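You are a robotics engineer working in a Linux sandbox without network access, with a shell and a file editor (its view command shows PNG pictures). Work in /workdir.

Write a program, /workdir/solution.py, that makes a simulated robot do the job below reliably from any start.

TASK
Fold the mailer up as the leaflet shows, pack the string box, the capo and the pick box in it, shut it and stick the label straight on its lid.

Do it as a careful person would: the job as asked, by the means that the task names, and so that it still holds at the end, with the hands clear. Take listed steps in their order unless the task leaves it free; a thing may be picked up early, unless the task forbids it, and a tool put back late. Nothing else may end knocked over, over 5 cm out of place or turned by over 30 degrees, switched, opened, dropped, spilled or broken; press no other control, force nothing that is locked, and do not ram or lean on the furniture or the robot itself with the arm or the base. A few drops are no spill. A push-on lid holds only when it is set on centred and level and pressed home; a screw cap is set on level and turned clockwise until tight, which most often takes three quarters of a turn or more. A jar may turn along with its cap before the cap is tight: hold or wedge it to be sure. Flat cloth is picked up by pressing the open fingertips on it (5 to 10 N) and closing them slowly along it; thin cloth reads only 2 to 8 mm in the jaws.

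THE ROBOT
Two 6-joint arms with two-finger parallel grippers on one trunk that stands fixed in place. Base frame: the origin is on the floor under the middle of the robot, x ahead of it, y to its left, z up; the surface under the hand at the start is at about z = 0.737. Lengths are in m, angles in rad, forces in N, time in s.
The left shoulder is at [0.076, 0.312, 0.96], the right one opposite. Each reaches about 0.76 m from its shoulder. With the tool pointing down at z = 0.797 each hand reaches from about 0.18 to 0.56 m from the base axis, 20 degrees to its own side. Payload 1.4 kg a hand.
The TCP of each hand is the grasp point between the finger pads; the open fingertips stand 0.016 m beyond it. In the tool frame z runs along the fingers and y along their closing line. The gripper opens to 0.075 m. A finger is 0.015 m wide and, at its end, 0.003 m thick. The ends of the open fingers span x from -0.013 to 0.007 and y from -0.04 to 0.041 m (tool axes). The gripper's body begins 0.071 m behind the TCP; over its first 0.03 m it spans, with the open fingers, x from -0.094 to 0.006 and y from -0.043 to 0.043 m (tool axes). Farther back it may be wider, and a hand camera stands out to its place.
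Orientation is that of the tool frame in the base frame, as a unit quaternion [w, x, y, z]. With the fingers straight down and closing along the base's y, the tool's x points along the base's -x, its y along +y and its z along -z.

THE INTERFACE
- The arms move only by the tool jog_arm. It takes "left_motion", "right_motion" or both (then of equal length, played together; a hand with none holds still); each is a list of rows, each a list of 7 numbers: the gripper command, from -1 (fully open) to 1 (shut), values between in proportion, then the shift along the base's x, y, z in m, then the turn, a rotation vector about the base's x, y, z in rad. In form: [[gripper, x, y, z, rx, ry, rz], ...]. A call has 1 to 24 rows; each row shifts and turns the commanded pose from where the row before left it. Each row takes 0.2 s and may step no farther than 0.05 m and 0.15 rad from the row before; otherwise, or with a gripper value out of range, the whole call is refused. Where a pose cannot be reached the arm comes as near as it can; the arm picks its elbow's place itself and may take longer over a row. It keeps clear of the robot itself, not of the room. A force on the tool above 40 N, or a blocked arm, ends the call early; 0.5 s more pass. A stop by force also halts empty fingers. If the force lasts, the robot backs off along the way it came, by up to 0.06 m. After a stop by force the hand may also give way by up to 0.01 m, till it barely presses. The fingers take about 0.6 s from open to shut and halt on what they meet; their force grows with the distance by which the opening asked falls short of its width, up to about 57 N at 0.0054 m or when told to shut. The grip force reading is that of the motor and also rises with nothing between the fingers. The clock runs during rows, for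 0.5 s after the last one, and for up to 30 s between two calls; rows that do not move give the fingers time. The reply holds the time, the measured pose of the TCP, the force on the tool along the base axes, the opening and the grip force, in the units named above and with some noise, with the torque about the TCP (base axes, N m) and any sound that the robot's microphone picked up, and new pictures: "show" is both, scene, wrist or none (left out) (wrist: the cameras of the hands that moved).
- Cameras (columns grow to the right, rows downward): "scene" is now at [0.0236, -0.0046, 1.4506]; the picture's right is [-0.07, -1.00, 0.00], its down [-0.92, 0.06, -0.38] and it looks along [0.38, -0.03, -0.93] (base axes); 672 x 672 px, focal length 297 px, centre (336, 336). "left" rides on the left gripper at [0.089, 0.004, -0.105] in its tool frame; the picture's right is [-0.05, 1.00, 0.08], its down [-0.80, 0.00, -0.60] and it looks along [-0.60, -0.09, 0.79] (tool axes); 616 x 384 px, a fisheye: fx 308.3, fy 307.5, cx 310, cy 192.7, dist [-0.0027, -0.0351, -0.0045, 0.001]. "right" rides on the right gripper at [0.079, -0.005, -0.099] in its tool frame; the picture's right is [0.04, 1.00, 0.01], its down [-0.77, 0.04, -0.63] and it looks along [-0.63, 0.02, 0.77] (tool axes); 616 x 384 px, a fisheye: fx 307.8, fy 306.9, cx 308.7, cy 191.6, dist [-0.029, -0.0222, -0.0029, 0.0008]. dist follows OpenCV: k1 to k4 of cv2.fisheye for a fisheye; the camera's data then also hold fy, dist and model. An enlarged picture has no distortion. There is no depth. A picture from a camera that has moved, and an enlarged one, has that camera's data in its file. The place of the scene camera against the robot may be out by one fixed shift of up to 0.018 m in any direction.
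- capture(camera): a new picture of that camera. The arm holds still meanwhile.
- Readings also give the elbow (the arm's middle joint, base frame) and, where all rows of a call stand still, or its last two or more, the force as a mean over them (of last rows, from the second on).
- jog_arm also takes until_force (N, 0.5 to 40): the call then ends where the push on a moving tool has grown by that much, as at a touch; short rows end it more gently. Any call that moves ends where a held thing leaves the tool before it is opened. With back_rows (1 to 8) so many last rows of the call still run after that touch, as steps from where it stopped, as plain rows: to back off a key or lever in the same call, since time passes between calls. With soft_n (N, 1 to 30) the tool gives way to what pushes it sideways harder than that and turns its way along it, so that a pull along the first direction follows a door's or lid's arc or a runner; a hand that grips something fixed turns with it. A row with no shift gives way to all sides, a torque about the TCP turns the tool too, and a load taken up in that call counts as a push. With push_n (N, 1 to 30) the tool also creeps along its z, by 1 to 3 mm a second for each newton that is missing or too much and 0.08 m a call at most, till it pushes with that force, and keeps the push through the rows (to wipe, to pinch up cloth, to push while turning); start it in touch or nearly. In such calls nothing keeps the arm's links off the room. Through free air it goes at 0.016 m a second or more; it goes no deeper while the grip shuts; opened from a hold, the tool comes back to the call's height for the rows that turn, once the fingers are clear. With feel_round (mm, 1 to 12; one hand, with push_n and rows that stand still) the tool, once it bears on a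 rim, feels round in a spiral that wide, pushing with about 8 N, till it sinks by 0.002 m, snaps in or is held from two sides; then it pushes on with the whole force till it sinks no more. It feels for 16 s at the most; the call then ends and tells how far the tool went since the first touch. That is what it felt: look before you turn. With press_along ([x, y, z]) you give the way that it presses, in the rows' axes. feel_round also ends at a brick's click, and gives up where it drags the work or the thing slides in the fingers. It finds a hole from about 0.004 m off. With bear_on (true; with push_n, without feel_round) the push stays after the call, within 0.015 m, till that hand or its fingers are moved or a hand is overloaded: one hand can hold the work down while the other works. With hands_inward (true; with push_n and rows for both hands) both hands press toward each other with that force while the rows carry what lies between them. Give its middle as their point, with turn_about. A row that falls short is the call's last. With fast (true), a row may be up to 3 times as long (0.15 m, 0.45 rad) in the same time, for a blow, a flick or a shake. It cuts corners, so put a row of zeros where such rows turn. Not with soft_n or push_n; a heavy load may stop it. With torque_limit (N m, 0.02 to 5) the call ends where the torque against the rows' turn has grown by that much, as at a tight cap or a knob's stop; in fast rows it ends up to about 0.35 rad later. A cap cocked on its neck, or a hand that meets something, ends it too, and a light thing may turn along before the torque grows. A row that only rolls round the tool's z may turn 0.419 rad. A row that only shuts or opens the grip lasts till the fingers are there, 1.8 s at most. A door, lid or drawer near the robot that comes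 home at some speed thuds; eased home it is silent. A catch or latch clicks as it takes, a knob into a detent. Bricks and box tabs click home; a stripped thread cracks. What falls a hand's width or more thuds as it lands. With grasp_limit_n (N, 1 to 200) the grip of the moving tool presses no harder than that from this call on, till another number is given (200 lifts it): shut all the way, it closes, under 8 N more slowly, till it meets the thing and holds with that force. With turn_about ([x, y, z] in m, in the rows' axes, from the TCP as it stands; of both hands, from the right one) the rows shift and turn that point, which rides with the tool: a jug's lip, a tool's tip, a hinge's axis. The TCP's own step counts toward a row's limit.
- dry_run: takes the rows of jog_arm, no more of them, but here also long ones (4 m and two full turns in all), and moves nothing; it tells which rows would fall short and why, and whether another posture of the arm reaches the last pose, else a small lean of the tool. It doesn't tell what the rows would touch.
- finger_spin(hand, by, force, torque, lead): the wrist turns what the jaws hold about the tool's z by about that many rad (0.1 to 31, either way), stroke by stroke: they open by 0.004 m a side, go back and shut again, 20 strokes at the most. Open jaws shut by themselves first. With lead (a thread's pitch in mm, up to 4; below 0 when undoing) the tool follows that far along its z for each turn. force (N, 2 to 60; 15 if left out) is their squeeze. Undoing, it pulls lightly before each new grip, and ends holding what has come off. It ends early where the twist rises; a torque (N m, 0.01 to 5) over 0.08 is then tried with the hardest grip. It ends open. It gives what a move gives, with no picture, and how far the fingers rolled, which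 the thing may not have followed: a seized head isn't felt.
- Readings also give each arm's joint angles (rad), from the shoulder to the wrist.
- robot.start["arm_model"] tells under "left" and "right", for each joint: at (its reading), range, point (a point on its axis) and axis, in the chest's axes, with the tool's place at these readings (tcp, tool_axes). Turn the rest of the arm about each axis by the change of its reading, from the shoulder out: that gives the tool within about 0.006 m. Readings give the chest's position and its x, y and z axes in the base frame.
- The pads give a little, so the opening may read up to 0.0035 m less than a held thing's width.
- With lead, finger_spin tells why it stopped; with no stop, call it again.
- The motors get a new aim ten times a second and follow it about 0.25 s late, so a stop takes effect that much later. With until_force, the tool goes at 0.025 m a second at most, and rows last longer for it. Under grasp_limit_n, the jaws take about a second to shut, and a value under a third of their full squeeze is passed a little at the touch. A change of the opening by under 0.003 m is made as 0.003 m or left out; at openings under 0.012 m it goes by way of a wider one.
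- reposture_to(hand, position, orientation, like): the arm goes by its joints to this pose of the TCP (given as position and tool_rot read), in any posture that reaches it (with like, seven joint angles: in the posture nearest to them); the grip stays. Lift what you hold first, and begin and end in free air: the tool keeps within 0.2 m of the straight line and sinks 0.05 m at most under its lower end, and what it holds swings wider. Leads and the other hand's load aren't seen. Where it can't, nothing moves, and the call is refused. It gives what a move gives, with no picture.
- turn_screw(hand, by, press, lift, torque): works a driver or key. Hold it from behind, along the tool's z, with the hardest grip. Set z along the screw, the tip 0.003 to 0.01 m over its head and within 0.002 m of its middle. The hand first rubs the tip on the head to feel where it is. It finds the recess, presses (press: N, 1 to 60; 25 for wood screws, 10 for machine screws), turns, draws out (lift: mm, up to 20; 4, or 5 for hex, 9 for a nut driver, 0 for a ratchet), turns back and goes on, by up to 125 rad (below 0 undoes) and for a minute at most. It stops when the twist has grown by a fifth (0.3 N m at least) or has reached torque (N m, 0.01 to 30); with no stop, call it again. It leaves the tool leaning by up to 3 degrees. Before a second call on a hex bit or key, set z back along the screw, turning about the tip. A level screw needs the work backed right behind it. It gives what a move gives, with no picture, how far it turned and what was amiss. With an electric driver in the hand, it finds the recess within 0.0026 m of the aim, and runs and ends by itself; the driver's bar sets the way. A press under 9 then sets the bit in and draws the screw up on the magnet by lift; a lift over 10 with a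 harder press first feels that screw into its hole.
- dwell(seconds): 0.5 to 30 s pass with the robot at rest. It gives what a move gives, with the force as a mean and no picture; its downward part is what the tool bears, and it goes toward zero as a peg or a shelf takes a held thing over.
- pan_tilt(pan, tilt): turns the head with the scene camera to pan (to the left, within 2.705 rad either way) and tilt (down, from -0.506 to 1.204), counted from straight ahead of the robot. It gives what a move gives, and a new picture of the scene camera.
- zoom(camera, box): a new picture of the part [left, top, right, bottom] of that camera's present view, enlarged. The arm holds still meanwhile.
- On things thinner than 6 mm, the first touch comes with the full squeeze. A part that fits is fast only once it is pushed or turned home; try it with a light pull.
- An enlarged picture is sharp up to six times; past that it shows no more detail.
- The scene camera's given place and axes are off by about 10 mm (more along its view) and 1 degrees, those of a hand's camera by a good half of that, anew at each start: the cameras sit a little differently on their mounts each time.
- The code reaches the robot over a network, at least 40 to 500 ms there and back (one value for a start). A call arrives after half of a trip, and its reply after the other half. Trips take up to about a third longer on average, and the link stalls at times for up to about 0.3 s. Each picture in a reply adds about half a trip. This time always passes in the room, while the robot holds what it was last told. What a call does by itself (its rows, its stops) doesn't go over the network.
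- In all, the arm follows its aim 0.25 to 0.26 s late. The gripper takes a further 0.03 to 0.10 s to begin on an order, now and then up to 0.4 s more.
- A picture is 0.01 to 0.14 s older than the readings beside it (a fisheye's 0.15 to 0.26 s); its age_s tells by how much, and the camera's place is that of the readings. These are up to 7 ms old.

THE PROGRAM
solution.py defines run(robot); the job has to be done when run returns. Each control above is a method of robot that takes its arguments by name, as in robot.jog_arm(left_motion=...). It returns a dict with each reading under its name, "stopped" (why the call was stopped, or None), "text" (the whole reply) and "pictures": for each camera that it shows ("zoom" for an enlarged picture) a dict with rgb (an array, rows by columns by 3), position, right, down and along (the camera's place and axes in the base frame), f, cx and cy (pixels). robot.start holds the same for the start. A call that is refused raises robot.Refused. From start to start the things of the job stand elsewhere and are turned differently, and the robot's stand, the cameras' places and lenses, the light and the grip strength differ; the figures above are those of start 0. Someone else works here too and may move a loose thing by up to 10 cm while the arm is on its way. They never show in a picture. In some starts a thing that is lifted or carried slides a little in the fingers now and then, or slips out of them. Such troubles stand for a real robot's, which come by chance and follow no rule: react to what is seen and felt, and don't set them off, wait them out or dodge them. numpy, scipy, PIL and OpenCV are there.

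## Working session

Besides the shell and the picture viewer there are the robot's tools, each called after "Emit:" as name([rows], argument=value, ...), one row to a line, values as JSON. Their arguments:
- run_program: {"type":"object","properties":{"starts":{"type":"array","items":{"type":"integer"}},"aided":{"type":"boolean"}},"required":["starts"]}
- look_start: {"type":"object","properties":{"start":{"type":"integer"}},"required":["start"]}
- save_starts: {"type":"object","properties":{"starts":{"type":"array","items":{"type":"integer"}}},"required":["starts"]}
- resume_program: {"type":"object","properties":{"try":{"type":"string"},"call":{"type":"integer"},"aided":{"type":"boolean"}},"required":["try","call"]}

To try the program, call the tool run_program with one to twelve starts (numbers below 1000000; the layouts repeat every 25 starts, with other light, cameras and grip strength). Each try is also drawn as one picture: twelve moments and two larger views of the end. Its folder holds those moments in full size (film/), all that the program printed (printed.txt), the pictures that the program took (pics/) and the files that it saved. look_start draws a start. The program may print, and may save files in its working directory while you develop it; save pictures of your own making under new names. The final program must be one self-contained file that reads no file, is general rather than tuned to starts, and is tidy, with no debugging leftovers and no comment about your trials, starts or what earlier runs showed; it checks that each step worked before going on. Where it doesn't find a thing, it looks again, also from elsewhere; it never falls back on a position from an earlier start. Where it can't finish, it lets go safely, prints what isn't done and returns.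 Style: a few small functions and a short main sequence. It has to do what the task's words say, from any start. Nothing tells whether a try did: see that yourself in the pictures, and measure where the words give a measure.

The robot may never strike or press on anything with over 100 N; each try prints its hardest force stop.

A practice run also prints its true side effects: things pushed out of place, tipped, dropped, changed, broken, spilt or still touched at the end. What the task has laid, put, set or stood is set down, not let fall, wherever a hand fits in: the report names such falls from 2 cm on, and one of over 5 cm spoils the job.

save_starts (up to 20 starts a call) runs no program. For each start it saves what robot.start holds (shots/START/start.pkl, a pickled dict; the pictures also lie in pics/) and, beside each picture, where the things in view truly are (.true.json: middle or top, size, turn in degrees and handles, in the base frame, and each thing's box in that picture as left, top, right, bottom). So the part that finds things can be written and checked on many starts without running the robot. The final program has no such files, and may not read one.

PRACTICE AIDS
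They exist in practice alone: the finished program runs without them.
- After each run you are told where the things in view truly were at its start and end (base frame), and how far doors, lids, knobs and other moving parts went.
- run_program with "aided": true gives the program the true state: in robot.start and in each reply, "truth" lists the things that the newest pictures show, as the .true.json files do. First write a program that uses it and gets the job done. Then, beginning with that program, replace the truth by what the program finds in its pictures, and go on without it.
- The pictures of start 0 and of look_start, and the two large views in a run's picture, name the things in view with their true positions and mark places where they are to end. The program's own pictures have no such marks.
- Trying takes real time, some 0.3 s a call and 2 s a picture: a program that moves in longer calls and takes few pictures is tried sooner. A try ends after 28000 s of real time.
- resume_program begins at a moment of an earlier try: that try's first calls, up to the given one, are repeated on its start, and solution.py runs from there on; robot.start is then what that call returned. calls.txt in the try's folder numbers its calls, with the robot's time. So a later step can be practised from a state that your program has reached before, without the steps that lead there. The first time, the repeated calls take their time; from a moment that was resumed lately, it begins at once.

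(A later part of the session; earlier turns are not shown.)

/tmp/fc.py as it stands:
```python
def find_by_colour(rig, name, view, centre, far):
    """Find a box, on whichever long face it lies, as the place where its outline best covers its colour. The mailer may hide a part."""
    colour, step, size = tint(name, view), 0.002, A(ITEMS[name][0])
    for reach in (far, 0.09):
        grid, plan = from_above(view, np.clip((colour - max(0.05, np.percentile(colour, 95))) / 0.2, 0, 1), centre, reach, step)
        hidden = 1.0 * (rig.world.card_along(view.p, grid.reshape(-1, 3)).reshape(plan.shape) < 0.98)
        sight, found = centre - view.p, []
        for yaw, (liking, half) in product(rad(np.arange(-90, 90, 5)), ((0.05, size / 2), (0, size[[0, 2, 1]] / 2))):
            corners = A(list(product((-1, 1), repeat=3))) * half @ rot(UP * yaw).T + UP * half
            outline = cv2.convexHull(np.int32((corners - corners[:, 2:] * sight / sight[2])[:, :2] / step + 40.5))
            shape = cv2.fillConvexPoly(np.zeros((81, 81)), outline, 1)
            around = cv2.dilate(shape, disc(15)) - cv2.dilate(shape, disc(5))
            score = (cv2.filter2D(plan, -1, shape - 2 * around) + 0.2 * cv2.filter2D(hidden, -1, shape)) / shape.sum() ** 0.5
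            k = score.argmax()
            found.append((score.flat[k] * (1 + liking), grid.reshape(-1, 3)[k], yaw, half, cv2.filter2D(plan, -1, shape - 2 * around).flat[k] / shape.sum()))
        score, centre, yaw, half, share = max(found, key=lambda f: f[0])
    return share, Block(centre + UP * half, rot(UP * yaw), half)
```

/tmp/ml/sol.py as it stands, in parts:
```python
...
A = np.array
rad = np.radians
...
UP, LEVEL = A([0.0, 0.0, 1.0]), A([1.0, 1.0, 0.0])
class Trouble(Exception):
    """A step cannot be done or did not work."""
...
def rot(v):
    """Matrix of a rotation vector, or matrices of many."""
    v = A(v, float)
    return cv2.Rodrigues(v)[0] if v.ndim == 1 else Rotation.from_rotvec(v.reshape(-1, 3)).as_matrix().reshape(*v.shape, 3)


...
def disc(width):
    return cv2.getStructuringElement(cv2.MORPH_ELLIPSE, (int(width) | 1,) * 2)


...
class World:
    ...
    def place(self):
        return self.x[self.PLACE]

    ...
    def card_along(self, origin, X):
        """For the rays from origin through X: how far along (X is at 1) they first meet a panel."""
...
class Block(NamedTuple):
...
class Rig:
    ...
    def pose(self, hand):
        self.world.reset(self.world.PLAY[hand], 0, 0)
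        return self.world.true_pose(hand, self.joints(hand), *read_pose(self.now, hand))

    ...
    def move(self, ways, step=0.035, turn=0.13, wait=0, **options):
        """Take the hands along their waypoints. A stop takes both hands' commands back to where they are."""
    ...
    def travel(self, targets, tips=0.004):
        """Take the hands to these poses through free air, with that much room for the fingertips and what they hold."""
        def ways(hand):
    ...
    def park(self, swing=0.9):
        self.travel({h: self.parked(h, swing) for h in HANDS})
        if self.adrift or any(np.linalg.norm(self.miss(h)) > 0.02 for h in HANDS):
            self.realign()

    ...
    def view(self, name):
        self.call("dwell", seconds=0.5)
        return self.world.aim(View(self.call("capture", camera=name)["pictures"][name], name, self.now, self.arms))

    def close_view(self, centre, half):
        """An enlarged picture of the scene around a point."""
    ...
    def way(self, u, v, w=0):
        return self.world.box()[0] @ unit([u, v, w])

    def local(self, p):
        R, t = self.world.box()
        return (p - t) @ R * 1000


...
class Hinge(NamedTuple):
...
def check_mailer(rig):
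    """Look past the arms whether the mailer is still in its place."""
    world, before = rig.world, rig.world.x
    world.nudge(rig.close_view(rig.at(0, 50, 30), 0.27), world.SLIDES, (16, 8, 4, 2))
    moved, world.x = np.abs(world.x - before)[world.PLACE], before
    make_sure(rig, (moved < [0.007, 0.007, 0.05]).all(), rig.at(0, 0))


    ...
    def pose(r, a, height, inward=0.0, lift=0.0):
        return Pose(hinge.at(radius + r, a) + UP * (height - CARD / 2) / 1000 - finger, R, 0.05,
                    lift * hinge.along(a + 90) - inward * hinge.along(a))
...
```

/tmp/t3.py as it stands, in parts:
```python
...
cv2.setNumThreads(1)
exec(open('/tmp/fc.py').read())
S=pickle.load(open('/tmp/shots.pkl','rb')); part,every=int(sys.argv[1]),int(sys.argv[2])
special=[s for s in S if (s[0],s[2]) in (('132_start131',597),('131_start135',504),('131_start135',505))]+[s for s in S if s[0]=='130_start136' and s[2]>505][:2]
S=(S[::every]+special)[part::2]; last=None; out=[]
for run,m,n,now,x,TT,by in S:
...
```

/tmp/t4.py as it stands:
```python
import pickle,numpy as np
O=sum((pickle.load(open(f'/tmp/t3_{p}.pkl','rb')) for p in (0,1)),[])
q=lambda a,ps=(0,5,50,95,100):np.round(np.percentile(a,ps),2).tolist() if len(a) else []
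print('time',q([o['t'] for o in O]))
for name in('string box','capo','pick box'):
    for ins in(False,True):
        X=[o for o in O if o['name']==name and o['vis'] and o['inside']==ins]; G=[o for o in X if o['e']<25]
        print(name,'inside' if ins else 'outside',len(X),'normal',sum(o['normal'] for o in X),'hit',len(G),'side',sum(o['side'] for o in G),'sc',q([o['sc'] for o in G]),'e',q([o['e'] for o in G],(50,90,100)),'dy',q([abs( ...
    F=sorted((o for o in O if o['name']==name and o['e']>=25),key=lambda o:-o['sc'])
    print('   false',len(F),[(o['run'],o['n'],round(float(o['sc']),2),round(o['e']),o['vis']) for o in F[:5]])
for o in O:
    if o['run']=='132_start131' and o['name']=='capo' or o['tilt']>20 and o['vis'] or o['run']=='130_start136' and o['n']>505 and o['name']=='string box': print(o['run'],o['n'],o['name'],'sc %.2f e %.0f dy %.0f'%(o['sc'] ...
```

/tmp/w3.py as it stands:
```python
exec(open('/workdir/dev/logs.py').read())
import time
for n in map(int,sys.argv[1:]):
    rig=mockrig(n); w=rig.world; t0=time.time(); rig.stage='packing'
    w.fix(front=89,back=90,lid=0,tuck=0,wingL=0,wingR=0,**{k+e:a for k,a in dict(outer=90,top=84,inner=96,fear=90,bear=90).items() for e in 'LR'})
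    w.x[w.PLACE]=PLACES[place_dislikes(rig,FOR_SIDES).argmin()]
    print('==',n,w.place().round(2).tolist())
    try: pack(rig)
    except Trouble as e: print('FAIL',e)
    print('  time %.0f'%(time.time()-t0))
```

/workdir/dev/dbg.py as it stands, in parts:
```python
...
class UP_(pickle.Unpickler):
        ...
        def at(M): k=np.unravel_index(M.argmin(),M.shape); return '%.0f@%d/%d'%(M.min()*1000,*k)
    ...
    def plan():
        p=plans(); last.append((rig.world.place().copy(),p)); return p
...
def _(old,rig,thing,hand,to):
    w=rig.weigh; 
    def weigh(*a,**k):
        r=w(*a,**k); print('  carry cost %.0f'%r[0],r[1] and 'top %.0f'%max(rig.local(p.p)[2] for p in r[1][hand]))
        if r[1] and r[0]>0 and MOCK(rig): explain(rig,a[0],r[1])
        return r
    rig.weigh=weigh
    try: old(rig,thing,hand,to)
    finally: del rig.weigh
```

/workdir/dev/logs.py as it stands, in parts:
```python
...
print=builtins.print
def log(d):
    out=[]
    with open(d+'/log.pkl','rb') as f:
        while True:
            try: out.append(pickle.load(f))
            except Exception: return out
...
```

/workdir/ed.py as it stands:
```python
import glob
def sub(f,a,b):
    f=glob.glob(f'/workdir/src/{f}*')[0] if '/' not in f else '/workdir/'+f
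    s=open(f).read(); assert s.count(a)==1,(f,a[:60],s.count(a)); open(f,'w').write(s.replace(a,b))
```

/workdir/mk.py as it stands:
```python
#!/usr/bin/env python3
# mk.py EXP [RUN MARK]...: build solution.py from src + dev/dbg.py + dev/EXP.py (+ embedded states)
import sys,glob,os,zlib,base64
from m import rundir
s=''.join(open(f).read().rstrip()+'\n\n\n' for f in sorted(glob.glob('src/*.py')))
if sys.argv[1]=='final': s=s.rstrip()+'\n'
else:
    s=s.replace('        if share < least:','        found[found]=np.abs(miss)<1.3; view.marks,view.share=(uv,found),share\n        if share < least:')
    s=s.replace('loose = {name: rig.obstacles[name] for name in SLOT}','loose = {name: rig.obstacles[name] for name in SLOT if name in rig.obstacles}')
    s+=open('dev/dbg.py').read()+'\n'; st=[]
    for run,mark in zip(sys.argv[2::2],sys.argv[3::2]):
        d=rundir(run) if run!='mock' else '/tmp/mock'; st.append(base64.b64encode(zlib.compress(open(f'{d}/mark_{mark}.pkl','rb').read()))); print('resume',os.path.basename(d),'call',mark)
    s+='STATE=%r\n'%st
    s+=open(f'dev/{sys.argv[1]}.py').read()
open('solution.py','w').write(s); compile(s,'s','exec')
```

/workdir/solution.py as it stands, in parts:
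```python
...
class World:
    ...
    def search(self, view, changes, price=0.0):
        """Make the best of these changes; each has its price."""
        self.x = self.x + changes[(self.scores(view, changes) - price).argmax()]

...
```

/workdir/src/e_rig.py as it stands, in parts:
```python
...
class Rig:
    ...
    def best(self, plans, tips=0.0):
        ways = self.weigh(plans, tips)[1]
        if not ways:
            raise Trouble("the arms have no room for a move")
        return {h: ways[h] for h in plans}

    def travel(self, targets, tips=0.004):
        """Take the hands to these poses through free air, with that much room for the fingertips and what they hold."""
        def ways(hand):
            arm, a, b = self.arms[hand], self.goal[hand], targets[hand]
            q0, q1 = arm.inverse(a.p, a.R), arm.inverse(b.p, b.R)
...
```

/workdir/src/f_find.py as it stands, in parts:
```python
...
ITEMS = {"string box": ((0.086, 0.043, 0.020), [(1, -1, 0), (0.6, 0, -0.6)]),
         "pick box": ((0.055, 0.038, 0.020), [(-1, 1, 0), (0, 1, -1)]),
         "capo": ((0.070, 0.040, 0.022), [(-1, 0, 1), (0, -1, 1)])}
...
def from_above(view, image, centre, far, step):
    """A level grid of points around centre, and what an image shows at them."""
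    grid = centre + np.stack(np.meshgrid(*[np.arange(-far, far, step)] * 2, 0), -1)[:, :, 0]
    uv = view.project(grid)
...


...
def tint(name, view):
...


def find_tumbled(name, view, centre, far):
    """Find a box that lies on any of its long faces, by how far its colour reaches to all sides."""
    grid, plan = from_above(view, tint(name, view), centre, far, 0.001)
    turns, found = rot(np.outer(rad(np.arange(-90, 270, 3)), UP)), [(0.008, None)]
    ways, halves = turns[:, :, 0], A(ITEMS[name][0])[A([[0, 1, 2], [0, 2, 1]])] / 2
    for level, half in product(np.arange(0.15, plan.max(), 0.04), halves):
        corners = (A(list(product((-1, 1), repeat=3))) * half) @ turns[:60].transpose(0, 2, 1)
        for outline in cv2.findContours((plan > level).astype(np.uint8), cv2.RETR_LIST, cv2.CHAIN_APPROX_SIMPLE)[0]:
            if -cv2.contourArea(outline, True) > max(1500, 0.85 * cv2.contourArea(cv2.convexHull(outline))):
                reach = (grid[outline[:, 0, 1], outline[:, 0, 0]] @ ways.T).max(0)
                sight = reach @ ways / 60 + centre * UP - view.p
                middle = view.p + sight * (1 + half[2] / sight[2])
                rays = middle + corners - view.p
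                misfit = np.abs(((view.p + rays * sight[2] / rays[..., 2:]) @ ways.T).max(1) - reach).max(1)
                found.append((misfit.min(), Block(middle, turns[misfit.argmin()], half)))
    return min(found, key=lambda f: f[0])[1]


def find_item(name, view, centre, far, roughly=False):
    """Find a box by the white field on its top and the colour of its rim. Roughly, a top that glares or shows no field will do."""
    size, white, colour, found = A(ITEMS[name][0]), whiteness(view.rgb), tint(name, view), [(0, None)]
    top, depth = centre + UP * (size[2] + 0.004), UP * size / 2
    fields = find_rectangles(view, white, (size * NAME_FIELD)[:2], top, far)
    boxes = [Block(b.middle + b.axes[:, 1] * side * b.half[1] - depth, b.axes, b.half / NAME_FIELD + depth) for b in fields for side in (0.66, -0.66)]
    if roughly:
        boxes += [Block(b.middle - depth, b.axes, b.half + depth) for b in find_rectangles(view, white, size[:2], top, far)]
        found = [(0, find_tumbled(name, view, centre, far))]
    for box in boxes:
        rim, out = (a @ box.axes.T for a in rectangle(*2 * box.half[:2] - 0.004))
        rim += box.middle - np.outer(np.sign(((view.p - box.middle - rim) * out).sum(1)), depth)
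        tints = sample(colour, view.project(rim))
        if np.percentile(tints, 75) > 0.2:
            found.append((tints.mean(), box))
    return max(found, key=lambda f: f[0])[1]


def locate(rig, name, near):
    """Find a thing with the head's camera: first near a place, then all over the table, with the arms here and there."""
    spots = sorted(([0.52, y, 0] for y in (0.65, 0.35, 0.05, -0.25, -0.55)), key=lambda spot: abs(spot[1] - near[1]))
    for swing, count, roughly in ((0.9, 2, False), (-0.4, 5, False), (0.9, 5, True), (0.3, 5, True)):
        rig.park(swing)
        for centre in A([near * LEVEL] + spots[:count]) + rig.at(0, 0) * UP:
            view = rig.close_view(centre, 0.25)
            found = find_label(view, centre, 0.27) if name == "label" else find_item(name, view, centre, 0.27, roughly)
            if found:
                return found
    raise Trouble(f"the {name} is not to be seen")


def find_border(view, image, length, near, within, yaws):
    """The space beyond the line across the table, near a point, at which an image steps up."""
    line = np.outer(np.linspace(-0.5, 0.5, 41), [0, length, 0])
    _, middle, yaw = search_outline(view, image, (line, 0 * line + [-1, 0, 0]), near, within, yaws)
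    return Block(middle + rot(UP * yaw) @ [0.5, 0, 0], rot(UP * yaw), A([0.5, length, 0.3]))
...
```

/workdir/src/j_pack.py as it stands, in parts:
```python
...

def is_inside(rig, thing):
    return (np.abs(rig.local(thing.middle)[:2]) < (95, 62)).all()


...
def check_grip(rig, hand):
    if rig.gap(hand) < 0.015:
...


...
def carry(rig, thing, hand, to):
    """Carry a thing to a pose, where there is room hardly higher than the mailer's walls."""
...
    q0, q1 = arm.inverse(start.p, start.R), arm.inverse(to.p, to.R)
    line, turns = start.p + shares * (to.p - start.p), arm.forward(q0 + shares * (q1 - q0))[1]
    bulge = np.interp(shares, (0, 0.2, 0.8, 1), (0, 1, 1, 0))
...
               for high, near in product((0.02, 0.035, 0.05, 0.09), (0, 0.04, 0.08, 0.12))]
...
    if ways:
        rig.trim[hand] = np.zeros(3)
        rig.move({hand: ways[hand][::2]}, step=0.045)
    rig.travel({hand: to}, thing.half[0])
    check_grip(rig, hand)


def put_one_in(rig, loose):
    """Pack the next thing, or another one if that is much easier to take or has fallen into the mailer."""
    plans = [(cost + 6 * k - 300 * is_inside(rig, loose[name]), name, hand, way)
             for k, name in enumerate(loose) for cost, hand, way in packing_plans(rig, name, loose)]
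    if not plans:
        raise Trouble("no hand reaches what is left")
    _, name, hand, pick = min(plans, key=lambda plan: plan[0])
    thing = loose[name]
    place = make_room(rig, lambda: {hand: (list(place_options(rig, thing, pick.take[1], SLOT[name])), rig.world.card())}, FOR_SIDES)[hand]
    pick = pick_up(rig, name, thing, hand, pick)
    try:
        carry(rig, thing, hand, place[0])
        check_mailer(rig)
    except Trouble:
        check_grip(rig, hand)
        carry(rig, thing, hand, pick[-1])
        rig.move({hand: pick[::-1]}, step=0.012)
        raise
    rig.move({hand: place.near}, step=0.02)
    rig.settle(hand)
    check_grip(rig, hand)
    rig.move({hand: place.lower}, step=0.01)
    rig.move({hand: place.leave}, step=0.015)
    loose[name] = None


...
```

View /tmp/a.png

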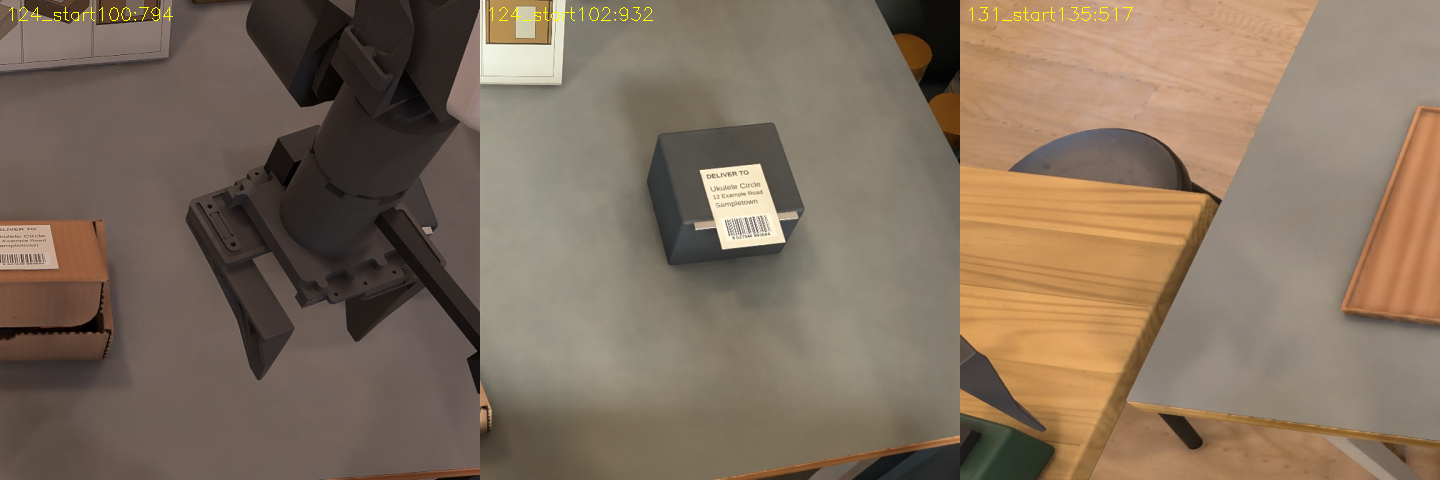

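```bash
cd /workdir && cat > /tmp/e7.py <<'E'
from ed import sub
s=open('src/f_find.py').read()
s=s[:s.index('def find_tumbled')]+s[s.index('def find_item'):]
open('src/f_find.py','w').write(s)
sub('f_','''        found = [(0, find_tumbled(name, view, centre, far))]
''','')
sub('f_','Roughly, a top that glares or shows no field will do.','Roughly, a top that glares all over will do.')
sub('f_','''def locate(rig, name, near):
    """Find a thing with the head's camera: first near a place, then all over the table, with the arms here and there."""
''','''def find_by_colour(rig, name, view, centre, far):
    """Find a box, on whichever long face it lies, where its outline best covers its colour. The mailer may hide a part of it."""
    colour, size, step = tint(name, view), A(ITEMS[name][0]), 0.002
    colour = np.clip((colour - max(0.05, np.percentile(colour, 95))) / 0.2, 0, 1)
    for reach in (far, 0.09):
        (grid, plan), sight, found = from_above(view, colour, centre, reach, step), centre - view.p, []
        hidden = 1.0 * (rig.world.card_along(view.p, grid.reshape(-1, 3)).reshape(plan.shape) < 0.98)
        for turn, half in product(rot(np.outer(rad(np.arange(-90, 90, 5)), UP)), (size / 2, size[[0, 2, 1]] / 2)):
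            corners = A(list(product((-1, 1), (-1, 1), (0, 2)))) * half @ turn.T
            outline = (corners - corners[:, 2:] * sight / sight[2])[:, :2] / step
            shape = cv2.fillConvexPoly(np.zeros((81, 81)), cv2.convexHull(np.int32(outline + 40.5)), 1)
            around = cv2.dilate(shape, disc(15)) - cv2.dilate(shape, disc(5))
            score = cv2.filter2D(plan, -1, shape - 2 * around) / np.sqrt(cv2.filter2D(1 - 0.7 * hidden, -1, shape))
            found.append((score.max(), Block(grid.reshape(-1, 3)[score.argmax()] + UP * half, turn, half)))
        score, box = max(found, key=lambda f: f[0])
        centre = box.middle - UP * box.half
    return box if score > 7 else None


def locate(rig, name, near):
    """Find a thing with the head's camera: first near a place, then all over the table, with the arms here and there."""
''')
sub('f_','''                return found
    raise Trouble(f"the {name} is not to be seen")
''','''                return found
    rig.park()
    halfway = rig.at(0, 0) + (near - rig.at(0, 0)) * LEVEL / 2
    found = name in ITEMS and find_by_colour(rig, name, rig.close_view(halfway, 0.28), halfway, 0.3)
    if not found:
        raise Trouble(f"the {name} is not to be seen")
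    return found
''')
E
PYTHONPATH=. python3 /tmp/e7.py && ./mk.py all && python3 - <<'E'
s=open('/workdir/src/f_find.py').read()
open('/tmp/fc.py','w').write(s[s.index('def find_by_colour'):s.index('def locate')].replace('return box if score > 7 else None','return score,box'))
s=open('/tmp/t3.py').read().replace("S=(S[::every]+special)","S=([s for s in S if 'all_are_in' in s[6]][::every]+special)")
open('/tmp/t3.py','w').write(s)
E
(timeout 500 python3 /tmp/t3.py 0 3 & timeout 500 python3 /tmp/t3.py 1 3; wait); python3 /tmp/t4.py
```

```text
time [0.62, 0.62, 0.63, 0.66, 0.66]
string box outside 2 normal 0 hit 1 side 0 sc [4.4, 4.4, 4.4, 4.4, 4.4] e [15.53, 15.53, 15.53] dy [36.0, 36.0, 36.0]
string box inside 2 normal 2 hit 2 side 0 sc [14.5, 14.8, 17.46, 20.13, 20.43] e [4.31, 4.46, 4.49] dy [1.0, 1.0, 1.0]
   false 2 [('130_start136', 513, 7.17, 390, True), ('131_start135', 504, 0.85, 436, False)]
capo outside 4 normal 2 hit 4 side 2 sc [17.02, 17.02, 23.47, 30.11, 30.14] e [1.39, 2.11, 2.26] dy [2.5, 3.0, 3.0]
capo inside 1 normal 0 hit 1 side 0 sc [8.94, 8.94, 8.94, 8.94, 8.94] e [3.14, 3.14, 3.14] dy [2.0, 2.0, 2.0]
   false 0 []
pick box outside 4 normal 4 hit 4 side 0 sc [17.72, 17.83, 18.45, 18.54, 18.55] e [3.41, 5.74, 6.27] dy [1.0, 3.8, 5.0]
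pick box inside 0 normal 0 hit 0 side 0 sc [] e [] dy []
   false 0 []
131_start135 504 capo sc 29.89 e 2 dy 2 True True
132_start131 597 capo sc 8.94 e 3 dy -2 False True
130_start136 513 string box sc 7.17 e 390 dy -39 False True
131_start135 505 capo sc 30.14 e 2 dy 2 True True
130_start136 512 string box sc 4.40 e 16 dy 36 False True
```

```bash
cd /workdir && sed -i 's/return box if score > 7 else None/return box if score > 7.5 else None/' src/f_find.py && ./mk.py repick 131_start131 592 131_start135 526
```

```text
resume 131_start131 call 592
resume 131_start135 call 526
```

Emit:
resume_program(try="131_start131", call=592, aided=true)

```text
start 131: the program ran to its end; ended at 1539 s after 253 calls; force stops 0; side effects: pa capo was dropped, not set down; capo was let fall 13 cm into its place; picture: runs/133_start131/film.png
truly, at the start (base frame, m): mailer middle [0.473, -0.112, 0.744], turned -131.0 degrees; string box middle [0.538, 0.256, 0.757], turned -104.0 degrees; mailer inside top [0.476, -0.115, 0.746], turned -131.0 degrees; capo middle [0.616, 0.242, 0.759], turned -100.0 degrees; pick box middle [0.702, 0.229, 0.758], turned 150.0 degrees; label middle [0.473, -0.443, 0.818], turned -97.0 degrees; mailer right front ear middle [0.327, -0.146, 0.744], turned to -0.0 degrees (shut 90.0, open 0.0); mailer right outer wall middle [0.39, -0.207, 0.744], turned to 0.0 degrees (shut 90.0, open 0.0); mailer right wall top middle [0.37, -0.23, 0.744], turned to 0.0 degrees (shut 90.0, open 0.0); mailer right inner wall middle [0.35, -0.253, 0.744], turned to 0.0 degrees (shut 90.0, open 0.0); mailer front wall middle [0.407, -0.054, 0.744], turned to 0.0 degrees (shut 90.0, open 0.0); mailer right back ear middle [0.459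, -0.262, 0.744], turned to 0.0 degrees (shut 90.0, open 0.0); mailer back wall middle [0.54, -0.171, 0.744], turned to -0.0 degrees (shut 90.0, open 0.0); mailer right lid wing middle [0.536, -0.31, 0.744], turned to 0.0 degrees (shut 90.0, open 0.0); white player clock key middle [0.32, 0.688, 0.79], slid to -0.0 (shut 0.0, open 0.003); clock reset key middle [0.373, 0.671, 0.787], slid to -0.0 (shut 0.0, open 0.003)
truly, at the end (base frame, m): mailer middle [0.425, -0.001, 0.744], turned -73.0 degrees; label middle [0.432, -0.018, 0.799], turned -74.0 degrees; empty can middle [0.051, -0.696, 0.962], turned 170.0 degrees; white player clock key middle [0.32, 0.688, 0.79], slid to -0.0 (shut 0.0, open 0.003); clock reset key middle [0.373, 0.671, 0.787], slid to -0.0 (shut 0.0, open 0.003); empty can middle [-0.032, -0.681, 0.962], turned 170.0 degrees; chess clock middle [0.373, 0.671, 0.756], turned 162.0 degrees; black player clock key middle [0.426, 0.654, 0.79], slid to -0.0 (shut 0.0, open 0.003); label feeder middle [0.511, -0.447, 0.78], turned -97.0 degrees
truly, parts that move: mailer right front ear turns from 90 (shut) to 0 (open) degrees: -0 at the start, -0 to 89.8 on the way, 89.5 at the end; mailer right outer wall turns from 90 (shut) to 0 (open) degrees: 0 at the start, 0 to 90.4 on the way, 89.5 at the end; mailer right wall top turns from 90 (shut) to 0 (open) degrees: 0 at the start, 0 to 84.2 on the way, 84.2 at the end; mailer right inner wall turns from 90 (shut) to 0 (open) degrees: 0 at the start, 0 to 95.2 on the way, 95 at the end; mailer front wall turns from 90 (shut) to 0 (open) degrees: 0 at the start, 0 to 89.5 on the way, 89.3 at the end; mailer right back ear turns from 90 (shut) to 0 (open) degrees: 0 at the start, 0 to 0 on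 the way, 0 at the end; mailer back wall turns from 90 (shut) to 0 (open) degrees: -0 at the start, -0 to 91.4 on the way, 91.2 at the end; mailer right lid wing turns from 90 (shut) to 0 (open) degrees: 0 at the start, 0 to 146.5 on the way, 88.9 at the end
```

```bash
cd /workdir; cut -c1-200 runs/133_start131/trace.txt | head -60
```

```text
593   look (0.422 -0.002 -86) err [ 1  1 -1] 
620   locate capo err [ 3.7  1.2 -3.1] -2.0 tilt 0
621 - packing 0 t=1115
621   plan 1 0s l[-2 -4 90] t25@-89 c@-90
621   pick capo l off 0 gap 66 [-14  -6   7] t26@-104 c@-86
629   carry cost 26 top 127
635    done F3/1 (0.422 -0.002 -86) err [ 0  4 -1] back=89 fearL=90 fearR=90 front=89 innerL=88 innerR=95 outerL=90 outerR=90 topL=93 topR=84
637   look (0.423 -0.005 -86) err [ 1  1 -1] 
638   slot True [-6. -6. 13.] yaw 90 tilt 0
639 - packing 1 t=1145
639   plan 3 0s l[-54   8  92] t36@-80 c@-95
639   pick pick box l off 0 gap 62 [-211  298   11] t37@-106 c@-134
648   carry cost inf None
648   carry cost 8 top 366
655    done F3/1 (0.423 -0.005 -86) err [ 1  2 -1] 
657   look (0.423 -0.005 -86) err [ 1  2 -1] 
658   slot True [-56.   8.  12.] yaw 87 tilt 0
659   look (0.423 -0.005 -86) err [ 1  2 -1] 
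659 - folding the lid's right wing 0 t=1178
659   plan 7 0s r[148  63 176] t40@1 c@-0 | l[-118  109   19] t44@171 c@-94
669    see right 0.73 n 228 [0.1 3.1 0.5] err [1 5 0]
672    peak (0.423 -0.002 -85) err [-8  2 -2] tuck=-11 wingR=146
673    done F12/2 (0.423 -0.002 -85) err [-4  1  0] tuck=-1 wingR=85
677   look (0.424 -0.002 -84) err [1 1 0] 
677 - folding the lid's left wing 0 t=1218
677   plan 12 1s l[-148   61  176] t40@-179 c@-180 | r[48 94 89] t52@1 c@-89
688    see left 0.60 n 257 [-0.8 -2.2  0.1] err [ 0 -1  0]
691    peak (0.423 -0.004 -84) err [-10  -6   6] TILT 3 tuck=-8 wingL=144
692    done F3/11 (0.423 -0.004 -84) err [-3 -2  2] tuck=-1 wingL=84
696    see scene 0.77 n 338 [ 2.5  0.3 -0.2] err [ 1  1 -1]
696   look (0.427 -0.001 -87) err [ 1  1 -1] 
696 - folding the lid's tuck flap 0 t=1258
696   plan 7 1s l[  0  61 251] t42@180 c@-180 | r[93 99 69] t52@1 c@-89
707    peak (0.427 -0.002 -86) err [-4 -1  1] tuck=83
708    done F2/10 (0.427 -0.002 -86) err [-3  1  1] tuck=47
713    see scene 0.68 n 377 [ 1.   0.3 -0.2] err [1 1 0]
713   look (0.430 -0.002 -87) err [1 1 0] 
714    see scene 0.69 n 375 [0.8 0.1 0.4] err [1 2 0]
714   look (0.430 -0.001 -87) err [1 2 0] 
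714 - shutting the lid 0 t=1296
714   here inf -> goal (0.37 -0.00 -90) dislike 3
714   MOVE to (0.370 0.000 -90) crowd [0.  0.  0.3 1.6 4. ]
714   best 3 l[-144    5   72] t30@177 c@-36 | r[144   5  72] t30@-33 c@-149
722    done F6/7 (0.370 0.000 -90) err [-5  1 -1] 
726   look (0.377 0.001 -89) err [1 1 0] 
726   plan 5 5s l[ 40  87 262] t35@-165 c@173 | r[118 109  19] t44@9 c@-86
733    see left 0.55 n 38 [-1.  -0.3  0.1] err [0 1 0]
756   ! stopped in row 2 (left hand): the held thing left the tool; the commanded pose is now the  []
772    peak (0.376 0.002 -89) err [10  8  1] back=91 lid=88 tuck=92 wingL=88 wingR=89
773    done F22/15 (0.376 0.002 -89) err [23 -5  3] lid=89 tuck=90
779   look (0.355 0.007 -92) err [2 0 0] topL=92~84
780   flush True lid None ~92
781   look (0.355 0.007 -92) err [2 0 0] topL=92~84
782   flush True lid None ~90
784 - sticking the label on 0 t=1382
784   best 0 r[437  75 100] t55@-95 c@-5
784   here 71 -> goal (0.43 -0.00 -74) dislike 6
784   MOVE to (0.430 0.000 -74) crowd [7.8 3.4 0.8 0.  0. ]
784   best 3 l[-144    5   72] t30@152 c@-61 | r[144   5  72] t30@-28 c@-118
792    done F6/6 (0.430 0.000 -74) err [ 5  1 -1] 
```

```bash
cd /workdir; ls runs/131_start135 | grep -v -E "^(mark_|ov_)"; cat runs/131_start135/printed.txt | head; python3 dev/lg.py 131_start131 570 584 l | cut -c1-200; python3 - <<'E'
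exec(open('/workdir/dev/logs.py').read())
for run,n in (('131_start131',580),('131_start135',489),('131_start126',597)):
    r=[r for r in log('runs/'+run) if r['n']==n][0]
    print(run,[l[:170] for l in r['now']['text'].split('\n') if not l.startswith(('right','truth','chest','head'))][:14])
E
```

```text
calls.txt
data.pkl
film
film.png
log.pkl
pics
printed.txt
solution.py
trace.txt
570 travel  l[-226 216 87] e[-2 1 -1] F[1 2 0] g66  box[1 -1 1 1 t0] 
573 pick_up  l[-230 218 37] e[-2 -2 -4] F[-1 -3 0] g66  
574 settle  l[-231 215 29] e[-1 2 4] F[0 1 0] g66  
575 settle  l[-234 216 32] e[1 0 1] F[0 0 0] g66  
576 settle  l[-234 216 33] e[1 0 0] F[0 -1 0] g66  
577 pick_up  l[-231 217 17] e[-1 -1 -6] F[0 0 1] g66  
578 pick_up  l[-234 216 15] e[1 0 -4] F[0 -1 0] g42  
579 pick_up  l[-234 211 90] e[1 5 6] F[-1 -2 -1] g42  
580 travel  l[1 9 88] e[-3 -1 1] F[2 1 0] g28  stopped in row 23 (left hand): the held thing left
581 travel  l[-2 8 87] e[0 0 3] F[0 -1 0] g13  
583 put_one_in  l[-1 8 38] e[-1 0 -2] F[0 -1 1] g0  
584 settle  l[-3 8 35] e[1 0 1] F[1 -1 0] g0  
131_start131 ['t: 1081.0', 'left_position: [0.4199, -0.0064, 0.8465]', 'left_tool_rot: [0.307, -0.035, 0.951, 0.014]', 'left_wrist_force: [1.3, -1.6, -0.3]', 'left_wrist_torque: [0.01, 0.04, 0.01]', 'left_finger_gap: 0.0277', 'left_finger_force: 0.1', 'left_joint angles: [0.808, 0.607, 0.0, 1.621, 0.487, 2.042, 0.777]', 'left_elbow: [0.1779, 0.1771, 1.177]', "left joints allow a turn about the tool's z of: [2.967, -1.222]", 'heard: thud', 'stops so far: 1, the hardest at 40 N', 'stopped in row 23 (left hand): the held thing left the tool; the commanded pose is now the measured one']
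131_start135 ['t: 1121.0', 'left_position: [0.4308, 0.1578, 1.0399]', 'left_tool_rot: [0.353, -0.358, 0.863, -0.045]', 'left_wrist_force: [-0.9, 0.2, 0.3]', 'left_wrist_torque: [0.02, -0.03, -0.05]', 'left_finger_gap: 0.0126', 'left_finger_force: 0.0', 'left_joint angles: [0.464, 0.028, 0.0, 1.676, 0.852, 2.032, 1.108]', 'left_elbow: [0.0851, 0.288, 1.2241]', "left joints allow a turn about the tool's z of: [3.316, -0.873]", 'heard: thud', 'stopped in row 12 (left hand): the held thing left the tool; the commanded pose is now the measured one']
131_start126 ['t: 1216.7', 'left_position: [0.5013, 0.279, 0.9716]', 'left_tool_rot: [0.287, -0.539, 0.789, 0.067]', 'left_wrist_force: [-1.2, 0.1, -0.8]', 'left_wrist_torque: [-0.02, -0.02, -0.01]', 'left_finger_gap: 0.005', 'left_finger_force: 0.1', 'left_joint angles: [0.138, 0.363, 0.0, 1.47, 0.939, 2.053, 1.246]', 'left_elbow: [0.173, 0.284, 1.2068]', "left joints allow a turn about the tool's z of: [3.491, -0.698]", 'heard: thud', 'stopped in row 9 (left hand): the held thing left the tool; the commanded pose is now the measured one']
```

```bash
cd /workdir && cat > /tmp/e8.py <<'E'
from ed import sub
sub('j_','''def is_inside(rig, thing):
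    return (np.abs(rig.local(thing.middle)[:2]) < (95, 62)).all()
''','''def is_over_mailer(rig, point, margin=0):
    return (np.abs(rig.local(point)[:2]) - margin < (95, 62)).all()
''')
sub('j_','is_inside(rig, loose[name])','is_over_mailer(rig, loose[name].middle)')
sub('j_','is_inside(rig, thing)','is_over_mailer(rig, thing.middle)')
sub('j_','''"""Carry a thing to a pose, where there is room hardly higher than the mailer's walls."""''',
 '''"""Carry a thing up to the mailer, low over the table where there is room; gives the rest of the way to a pose."""''')
sub('j_','''    if ways:
        rig.trim[hand] = np.zeros(3)
        rig.move({hand: ways[hand][::2]}, step=0.045)
    rig.travel({hand: to}, thing.half[0])
    check_grip(rig, hand)
''','''    if not ways:
        rig.travel({hand: to}, thing.half[0])
        return []
    way, rig.trim[hand] = ways[hand][::2], np.zeros(3)
    beside = [is_over_mailer(rig, pose.p, 45) for pose in way].index(True)
    rig.move({hand: way[:beside]})
    return way[beside:]
''')
sub('j_','''        carry(rig, thing, hand, place[0])
        check_mailer(rig)
    except Trouble:
        check_grip(rig, hand)
        carry(rig, thing, hand, pick[-1])
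        rig.move({hand: pick[::-1]}, step=0.012)
        raise
    rig.move({hand: place.near}, step=0.02)
''','''        rest = carry(rig, thing, hand, place[0])
        check_mailer(rig)
    except Trouble:
        check_grip(rig, hand)
        rig.travel({hand: pick[-1]}, thing.half[0])
        rig.move({hand: pick[::-1]}, step=0.012)
        raise
    check_grip(rig, hand)
    rig.move({hand: rest + place.near}, step=0.03)
''')
sub('dev/dbg.py',"try: old(rig,thing,hand,to)","try: return old(rig,thing,hand,to)")
E
PYTHONPATH=. python3 /tmp/e8.py && ./mk.py all && (python3 /tmp/w3.py 0 6 18 20 > /tmp/w3a.txt 2>&1 &  python3 /tmp/w3.py 1 9 11 19 > /tmp/w3b.txt 2>&1; wait); cat /tmp/w3a.txt /tmp/w3b.txt | grep -E "==|carry|FAIL|Error|packing:|time" | sed -E 's/ *carry cost//; s/\[.*//' | tr '\n' ' ' | sed 's/==/\n/g'; echo; sed -n '/^def carry/,/^def shows_in_slot/p' src/j_pack.py
```

```text
 0   31 top 130  24 top 130  21 top 131   time 12 
 6   41 top 146  inf None  12 top 324  56 top 131   time 6 
 18   inf None  12 top 327  44 top 145  53 top 131   time 12 
 20   44 top 145  31 top 130  52 top 146   time 9 
 1   47 top 130  19 top 130  20 top 116   time 10 
 9   47 top 145  25 top 130  26 top 131   time 12 
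 11   44 top 145  26 top 130  inf None  10 top 332   time 11 
 19   31 top 131  18 top 130  18 top 131   time 11 
def carry(rig, thing, hand, to):
    """Carry a thing up to the mailer, low over the table where there is room; gives the rest of the way to a pose."""
    arm, start, shares = rig.arms[hand], rig.goal[hand], np.linspace(0, 1, 21)[1:, None]
    q0, q1 = arm.inverse(start.p, start.R), arm.inverse(to.p, to.R)
    line, turns = start.p + shares * (to.p - start.p), arm.forward(q0 + shares * (q1 - q0))[1]
    bulge = np.interp(shares, (0, 0.2, 0.8, 1), (0, 1, 1, 0))
    options = [((high / 0.012) ** 2 + (near / 0.06) ** 2, [*map(Pose, line + bulge * (high * UP + near * rig.way(0, -1)), turns), to])
               for high, near in product((0.02, 0.035, 0.05, 0.09), (0, 0.04, 0.08, 0.12))]
    ways = rig.weigh({hand: (options, rig.world.card())}, thing.half[0], least=70)[1]
    if not ways:
        rig.travel({hand: to}, thing.half[0])
        return []
    way, rig.trim[hand] = ways[hand][::2], np.zeros(3)
    beside = [is_over_mailer(rig, pose.p, 45) for pose in way].index(True)
    rig.move({hand: way[:beside]})
    return way[beside:]


def put_one_in(rig, loose):
    """Pack the next thing, or another one if that is much easier to take or has fallen into the mailer."""
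    plans = [(cost + 6 * k - 300 * is_over_mailer(rig, loose[name].middle), name, hand, way)
             for k, name in enumerate(loose) for cost, hand, way in packing_plans(rig, name, loose)]
    if not plans:
        raise Trouble("no hand reaches what is left")
    _, name, hand, pick = min(plans, key=lambda plan: plan[0])
    thing = loose[name]
    place = make_room(rig, lambda: {hand: (list(place_options(rig, thing, pick.take[1], SLOT[name])), rig.world.card())}, FOR_SIDES)[hand]
    pick = pick_up(rig, name, thing, hand, pick)
    try:
        rest = carry(rig, thing, hand, place[0])
        check_mailer(rig)
    except Trouble:
        check_grip(rig, hand)
        rig.travel({hand: pick[-1]}, thing.half[0])
        rig.move({hand: pick[::-1]}, step=0.012)
        raise
    check_grip(rig, hand)
    rig.move({hand: rest + place.near}, step=0.03)
    rig.settle(hand)
    check_grip(rig, hand)
    rig.move({hand: place.lower}, step=0.01)
    rig.move({hand: place.leave}, step=0.015)
    loose[name] = None


def shows_in_slot(rig, name, view):
```

```bash
cd /workdir && cp -r src old/src_134 && ./mk.py final && python3 - <<'E'
import ast,re,collections
s=open('/workdir/solution.py').read(); t=ast.parse(s)
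words=collections.Counter(re.findall(r'\w+',s))
print(len(s.splitlines()),'lines; unused:',[n.name for n in ast.walk(t) if isinstance(n,(ast.FunctionDef,ast.ClassDef)) and words[n.name]<2],[x.id for n in t.body if isinstance(n,ast.Assign) for g in n.targets for x in ast.walk(g) if isinstance(x,ast.Name) and words[x.id]<2])
print([l for l in s.splitlines() if re.search(r'truth|open\(|pickle|print\(',l)])
exec(compile(s,'s','exec'),{})
E
```

```text
2364 lines; unused: ['run'] []
['            print(f"{what}: {trouble}")', '        print(f"Stopped: {trouble}. Not done: {\', \'.join(what for what, _ in to_do)}.")']
```

Emit:
run_program(starts=[150,151,152,153,154,155,156,157,158,159,160,161], aided=false)

```text
start 150: the program ran to its end; ended at 1486 s after 758 calls; force stops 1, the hardest at 40 N; side effects: none; picture: runs/134_start150/film.png
truly, at the start (base frame, m): mailer middle [0.401, -0.107, 0.739], turned -34.0 degrees; string box middle [0.373, 0.289, 0.752], turned -86.0 degrees; mailer inside top [0.403, -0.104, 0.74], turned -34.0 degrees; capo middle [0.459, 0.3, 0.753], turned -82.0 degrees; pick box middle [0.559, 0.306, 0.753], turned -177.0 degrees; label middle [0.484, -0.361, 0.812], turned -83.0 degrees; mailer left front ear middle [0.251, -0.112, 0.739], turned to -0.0 degrees (shut 90.0, open 0.0); mailer front wall middle [0.352, -0.181, 0.739], turned to 0.0 degrees (shut 90.0, open 0.0); mailer left outer wall middle [0.296, -0.037, 0.739], turned to 0.0 degrees (shut 90.0, open 0.0); mailer left wall top middle [0.27, -0.02, 0.739], turned to 0.0 degrees (shut 90.0, open 0.0); mailer left inner wall middle [0.245, -0.003, 0.739], turned to 0.0 degrees (shut 90.0, open 0.0); mailer left back ear middle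 [0.348, 0.034, 0.739], turned to 0.0 degrees (shut 90.0, open 0.0); mailer back wall middle [0.45, -0.033, 0.739], turned to -0.0 degrees (shut 90.0, open 0.0); mailer right front ear middle [0.454, -0.248, 0.739], turned to -0.0 degrees (shut 90.0, open 0.0); mailer right outer wall middle [0.506, -0.177, 0.739], turned to 0.0 degrees (shut 90.0, open 0.0); mailer right wall top middle [0.532, -0.194, 0.739], turned to 0.0 degrees (shut 90.0, open 0.0)
truly, at the end (base frame, m): mailer middle [0.446, -0.002, 0.739], turned -82.0 degrees; mailer inside top [0.45, -0.001, 0.74], turned -82.0 degrees; pick box middle [0.433, 0.054, 0.751], turned -173.0 degrees; label middle [0.451, -0.019, 0.793], turned -81.0 degrees; empty can middle [0.146, -0.712, 0.953], turned -176.0 degrees; empty can middle [0.061, -0.719, 0.953], turned -176.0 degrees; chess clock middle [0.047, 0.74, 0.752], turned -171.0 degrees; spares tray middle [0.459, 0.3, 0.742], turned -82.0 degrees; label feeder middle [0.522, -0.356, 0.775], turned -83.0 degrees
truly, parts that move: mailer left front ear turns from 90 (shut) to 0 (open) degrees: -0 at the start, -33.1 to 156.7 on the way, 89.5 at the end; mailer front wall turns from 90 (shut) to 0 (open) degrees: 0 at the start, 0 to 147.7 on the way, 89.3 at the end; mailer left outer wall turns from 90 (shut) to 0 (open) degrees: 0 at the start, -2.5 to 90.5 on the way, 89.5 at the end; mailer left wall top turns from 90 (shut) to 0 (open) degrees: 0 at the start, 0 to 156.3 on the way, 91.4 at the end; mailer left inner wall turns from 90 (shut) to 0 (open) degrees: 0 at the start, -1.1 to 111.9 on the way, 87.9 at the end; mailer left back ear turns from 90 (shut) to 0 (open) degrees: 0 at the start, -41.1 to 169.2 on the way, 89.6 at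 the end; mailer back wall turns from 90 (shut) to 0 (open) degrees: -0 at the start, -0 to 151.2 on the way, 91.2 at the end; mailer right front ear turns from 90 (shut) to 0 (open) degrees: -0 at the start, -32.2 to 163.1 on the way, 89.5 at the end

start 151: the program ran to its end; ended at 1684 s after 786 calls; force stops 1, the hardest at 40 N; side effects: none; picture: runs/134_start151/film.png
truly, at the start (base frame, m): mailer middle [0.498, 0.035, 0.74], turned 36.0 degrees; string box middle [0.445, 0.419, 0.753], turned -82.0 degrees; mailer inside top [0.496, 0.038, 0.741], turned 36.0 degrees; capo middle [0.532, 0.436, 0.754], turned -79.0 degrees; pick box middle [0.627, 0.438, 0.753], turned -5.0 degrees; label middle [0.649, -0.199, 0.813], turned -86.0 degrees; black player clock key middle [0.192, 0.771, 0.787], slid to -0.0 (shut 0.0, open 0.003); clock reset key middle [0.135, 0.774, 0.784], slid to -0.0 (shut 0.0, open 0.003); empty can middle [0.35, -0.655, 0.956], turned -169.0 degrees; empty can middle [0.266, -0.671, 0.956], turned -169.0 degrees; chess clock middle [0.135, 0.774, 0.752], turned 177.0 degrees; white player clock key middle [0.078, 0.776, 0.787], slid to -0.0 (shut 0.0, open 0.003); mailer left inner wall middle [0.346, -0.075, 0.74], turned to -0.0 degrees (shut 90.0, open 0.0); mailer left front ear middle [0.45, -0.108, 0.74], turned to -0.0 degrees (shut 90.0, open 0.0); spares tray middle [0.532, 0.436, 0.744], turned -79.0 degrees; mailer left wall top middle [0.371, -0.057, 0.74], turned to 0.0 degrees (shut 90.0, open 0.0)
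truly, at the end (base frame, m): mailer middle [0.43, 0.079, 0.74], turned -76.0 degrees; string box middle [0.447, 0.033, 0.751], turned -168.0 degrees; capo middle [0.434, 0.082, 0.752], turned -166.0 degrees; pick box middle [0.422, 0.135, 0.751], turned 13.0 degrees; label middle [0.444, 0.061, 0.795], turned -76.0 degrees; empty can middle [0.35, -0.655, 0.956], turned -169.0 degrees; empty can middle [0.266, -0.671, 0.956], turned -169.0 degrees; black player clock key middle [0.192, 0.771, 0.787], slid to -0.0 (shut 0.0, open 0.003); clock reset key middle [0.135, 0.774, 0.784], slid to -0.0 (shut 0.0, open 0.003); white player clock key middle [0.078, 0.776, 0.787], slid to -0.0 (shut 0.0, open 0.003); chess clock middle [0.135, 0.774, 0.752], turned 177.0 degrees; spares tray middle [0.532, 0.436, 0.744], turned -79.0 degrees; mailer left wall top middle [0.406, 0.171, 0.795], turned to 89.2 degrees (shut 90.0, open 0.0); mailer left front ear middle [0.373, 0.163, 0.767], turned to 89.5 degrees (shut 90.0, open 0.0); mailer left outer wall middle [0.405, 0.175, 0.768], turned to 89.5 degrees (shut 90.0, open 0.0); mailer right front ear middle [0.42, -0.022, 0.767], turned to 89.5 degrees (shut 90.0, open 0.0)
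truly, parts that move: black player clock key slides from 0 (shut) to 3 (open) mm: -0 at the start, -0 to -0 on the way, -0 at the end; clock reset key slides from 0 (shut) to 3 (open) mm: -0 at the start, -0 to -0 on the way, -0 at the end; white player clock key slides from 0 (shut) to 3 (open) mm: -0 at the start, -0 to -0 on the way, -0 at the end; mailer left inner wall turns from 90 (shut) to 0 (open) degrees: -0 at the start, -5.2 to 113 on the way, 90 at the end; mailer left front ear turns from 90 (shut) to 0 (open) degrees: -0 at the start, -29.7 to 165.4 on the way, 89.5 at the end; mailer left wall top turns from 90 (shut) to 0 (open) degrees: 0 at the start, 0 to 157.5 on the way, 89.2 at the end; mailer tuck flap turns from 90 (shut) to 0 (open) degrees: 0 at the start, -8.4 to 133.3 on the way, 88.5 at the end; mailer lid turns from 90 (shut) to 0 (open) degrees: -0 at the start, -0.6 to 91.1 on the way, 91 at the end
folding the left side wall: an arm was held up on its way

start 152: the program ran to its end; ended at 1630 s after 804 calls; force stops 0; side effects: none; picture: runs/134_start152/film.png
truly, at the start (base frame, m): mailer middle [0.359, 0.099, 0.748], turned -66.0 degrees; string box middle [0.312, 0.398, 0.762], turned -82.0 degrees; mailer inside top [0.363, 0.101, 0.749], turned -66.0 degrees; capo middle [0.39, 0.413, 0.762], turned -79.0 degrees; pick box middle [0.471, 0.404, 0.762], turned 101.0 degrees; label middle [0.503, -0.22, 0.821], turned -81.0 degrees; mailer front wall middle [0.278, 0.063, 0.748], turned to 0.0 degrees (shut 90.0, open 0.0); mailer right front ear middle [0.329, -0.048, 0.748], turned to -0.0 degrees (shut 90.0, open 0.0); mailer right outer wall middle [0.411, -0.016, 0.748], turned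 to 0.0 degrees (shut 90.0, open 0.0); mailer right wall top middle [0.424, -0.044, 0.748], turned to 0.0 degrees (shut 90.0, open 0.0); mailer left front ear middle [0.229, 0.174, 0.748], turned to -0.0 degrees (shut 90.0, open 0.0); mailer left inner wall middle [0.282, 0.27, 0.748], turned to 0.0 degrees (shut 90.0, open 0.0); mailer right inner wall middle [0.436, -0.071, 0.748], turned to 0.0 degrees (shut 90.0, open 0.0); mailer left wall top middle [0.294, 0.242, 0.748], turned to 0.0 degrees (shut 90.0, open 0.0); spares tray middle [0.39, 0.413, 0.752], turned -79.0 degrees; mailer left outer wall middle [0.307, 0.214, 0.748], turned to 0.0 degrees (shut 90.0, open 0.0)
truly, at the end (base frame, m): mailer middle [0.438, 0.071, 0.748], turned -68.0 degrees; mailer inside top [0.442, 0.072, 0.749], turned -68.0 degrees; label middle [0.45, 0.054, 0.803], turned -68.0 degrees; spares tray middle [0.39, 0.413, 0.752], turned -79.0 degrees; empty can middle [0.211, -0.656, 0.96], turned -169.0 degrees; empty can middle [0.127, -0.672, 0.96], turned -169.0 degrees; label feeder middle [0.541, -0.214, 0.784], turned -81.0 degrees; mailer left wall top middle [0.403, 0.159, 0.803], turned to 93.4 degrees (shut 90.0, open 0.0); mailer left front ear middle [0.371, 0.146, 0.775], turned to 89.5 degrees (shut 90.0, open 0.0); mailer left outer wall middle [0.401, 0.162, 0.776], turned to 89.5 degrees (shut 90.0, open 0.0); mailer right front ear middle [0.441, -0.03, 0.775], turned to 89.5 degrees (shut 90.0, open 0.0); mailer left inner wall middle [0.404, 0.156, 0.776], turned to 86.7 degrees (shut 90.0, open 0.0); mailer left lid wing middle [0.405, 0.152, 0.78], turned to 87.9 degrees (shut 90.0, open 0.0); mailer left back ear middle [0.434, 0.172, 0.774], turned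 to 89.6 degrees (shut 90.0, open 0.0); mailer right wall top middle [0.473, -0.017, 0.804], turned to 81.2 degrees (shut 90.0, open 0.0); mailer right outer wall middle [0.475, -0.021, 0.776], turned to 89.6 degrees (shut 90.0, open 0.0)
truly, parts that move: mailer front wall turns from 90 (shut) to 0 (open) degrees: 0 at the start, 0 to 154.2 on the way, 89.2 at the end; mailer right front ear turns from 90 (shut) to 0 (open) degrees: -0 at the start, -55.3 to 159.7 on the way, 89.5 at the end; mailer right outer wall turns from 90 (shut) to 0 (open) degrees: 0 at the start, 0 to 90.5 on the way, 89.6 at the end; mailer right wall top turns from 90 (shut) to 0 (open) degrees: 0 at the start, -0.2 to 155.8 on the way, 81.2 at the end; mailer left front ear turns from 90 (shut) to 0 (open) degrees: -0 at the start, -55.3 to 166.3 on the way, 89.5 at the end; mailer left inner wall turns from 90 (shut) to 0 (open) degrees: 0 at the start, -5 to 109.5 on the way, 86.7 at the end; mailer right inner wall turns from 90 (shut) to 0 (open) degrees: 0 at the start, -3.4 to 104.4 on the way, 97.9 at the end; mailer left wall top turns from 90 (shut) to 0 (open) degrees: 0 at the start, 0 to 157.1 on the way, 93.4 at the end

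start 153: the program ran to its end; ended at 1701 s after 816 calls; force stops 0; side effects: none; picture: runs/134_start153/film.png
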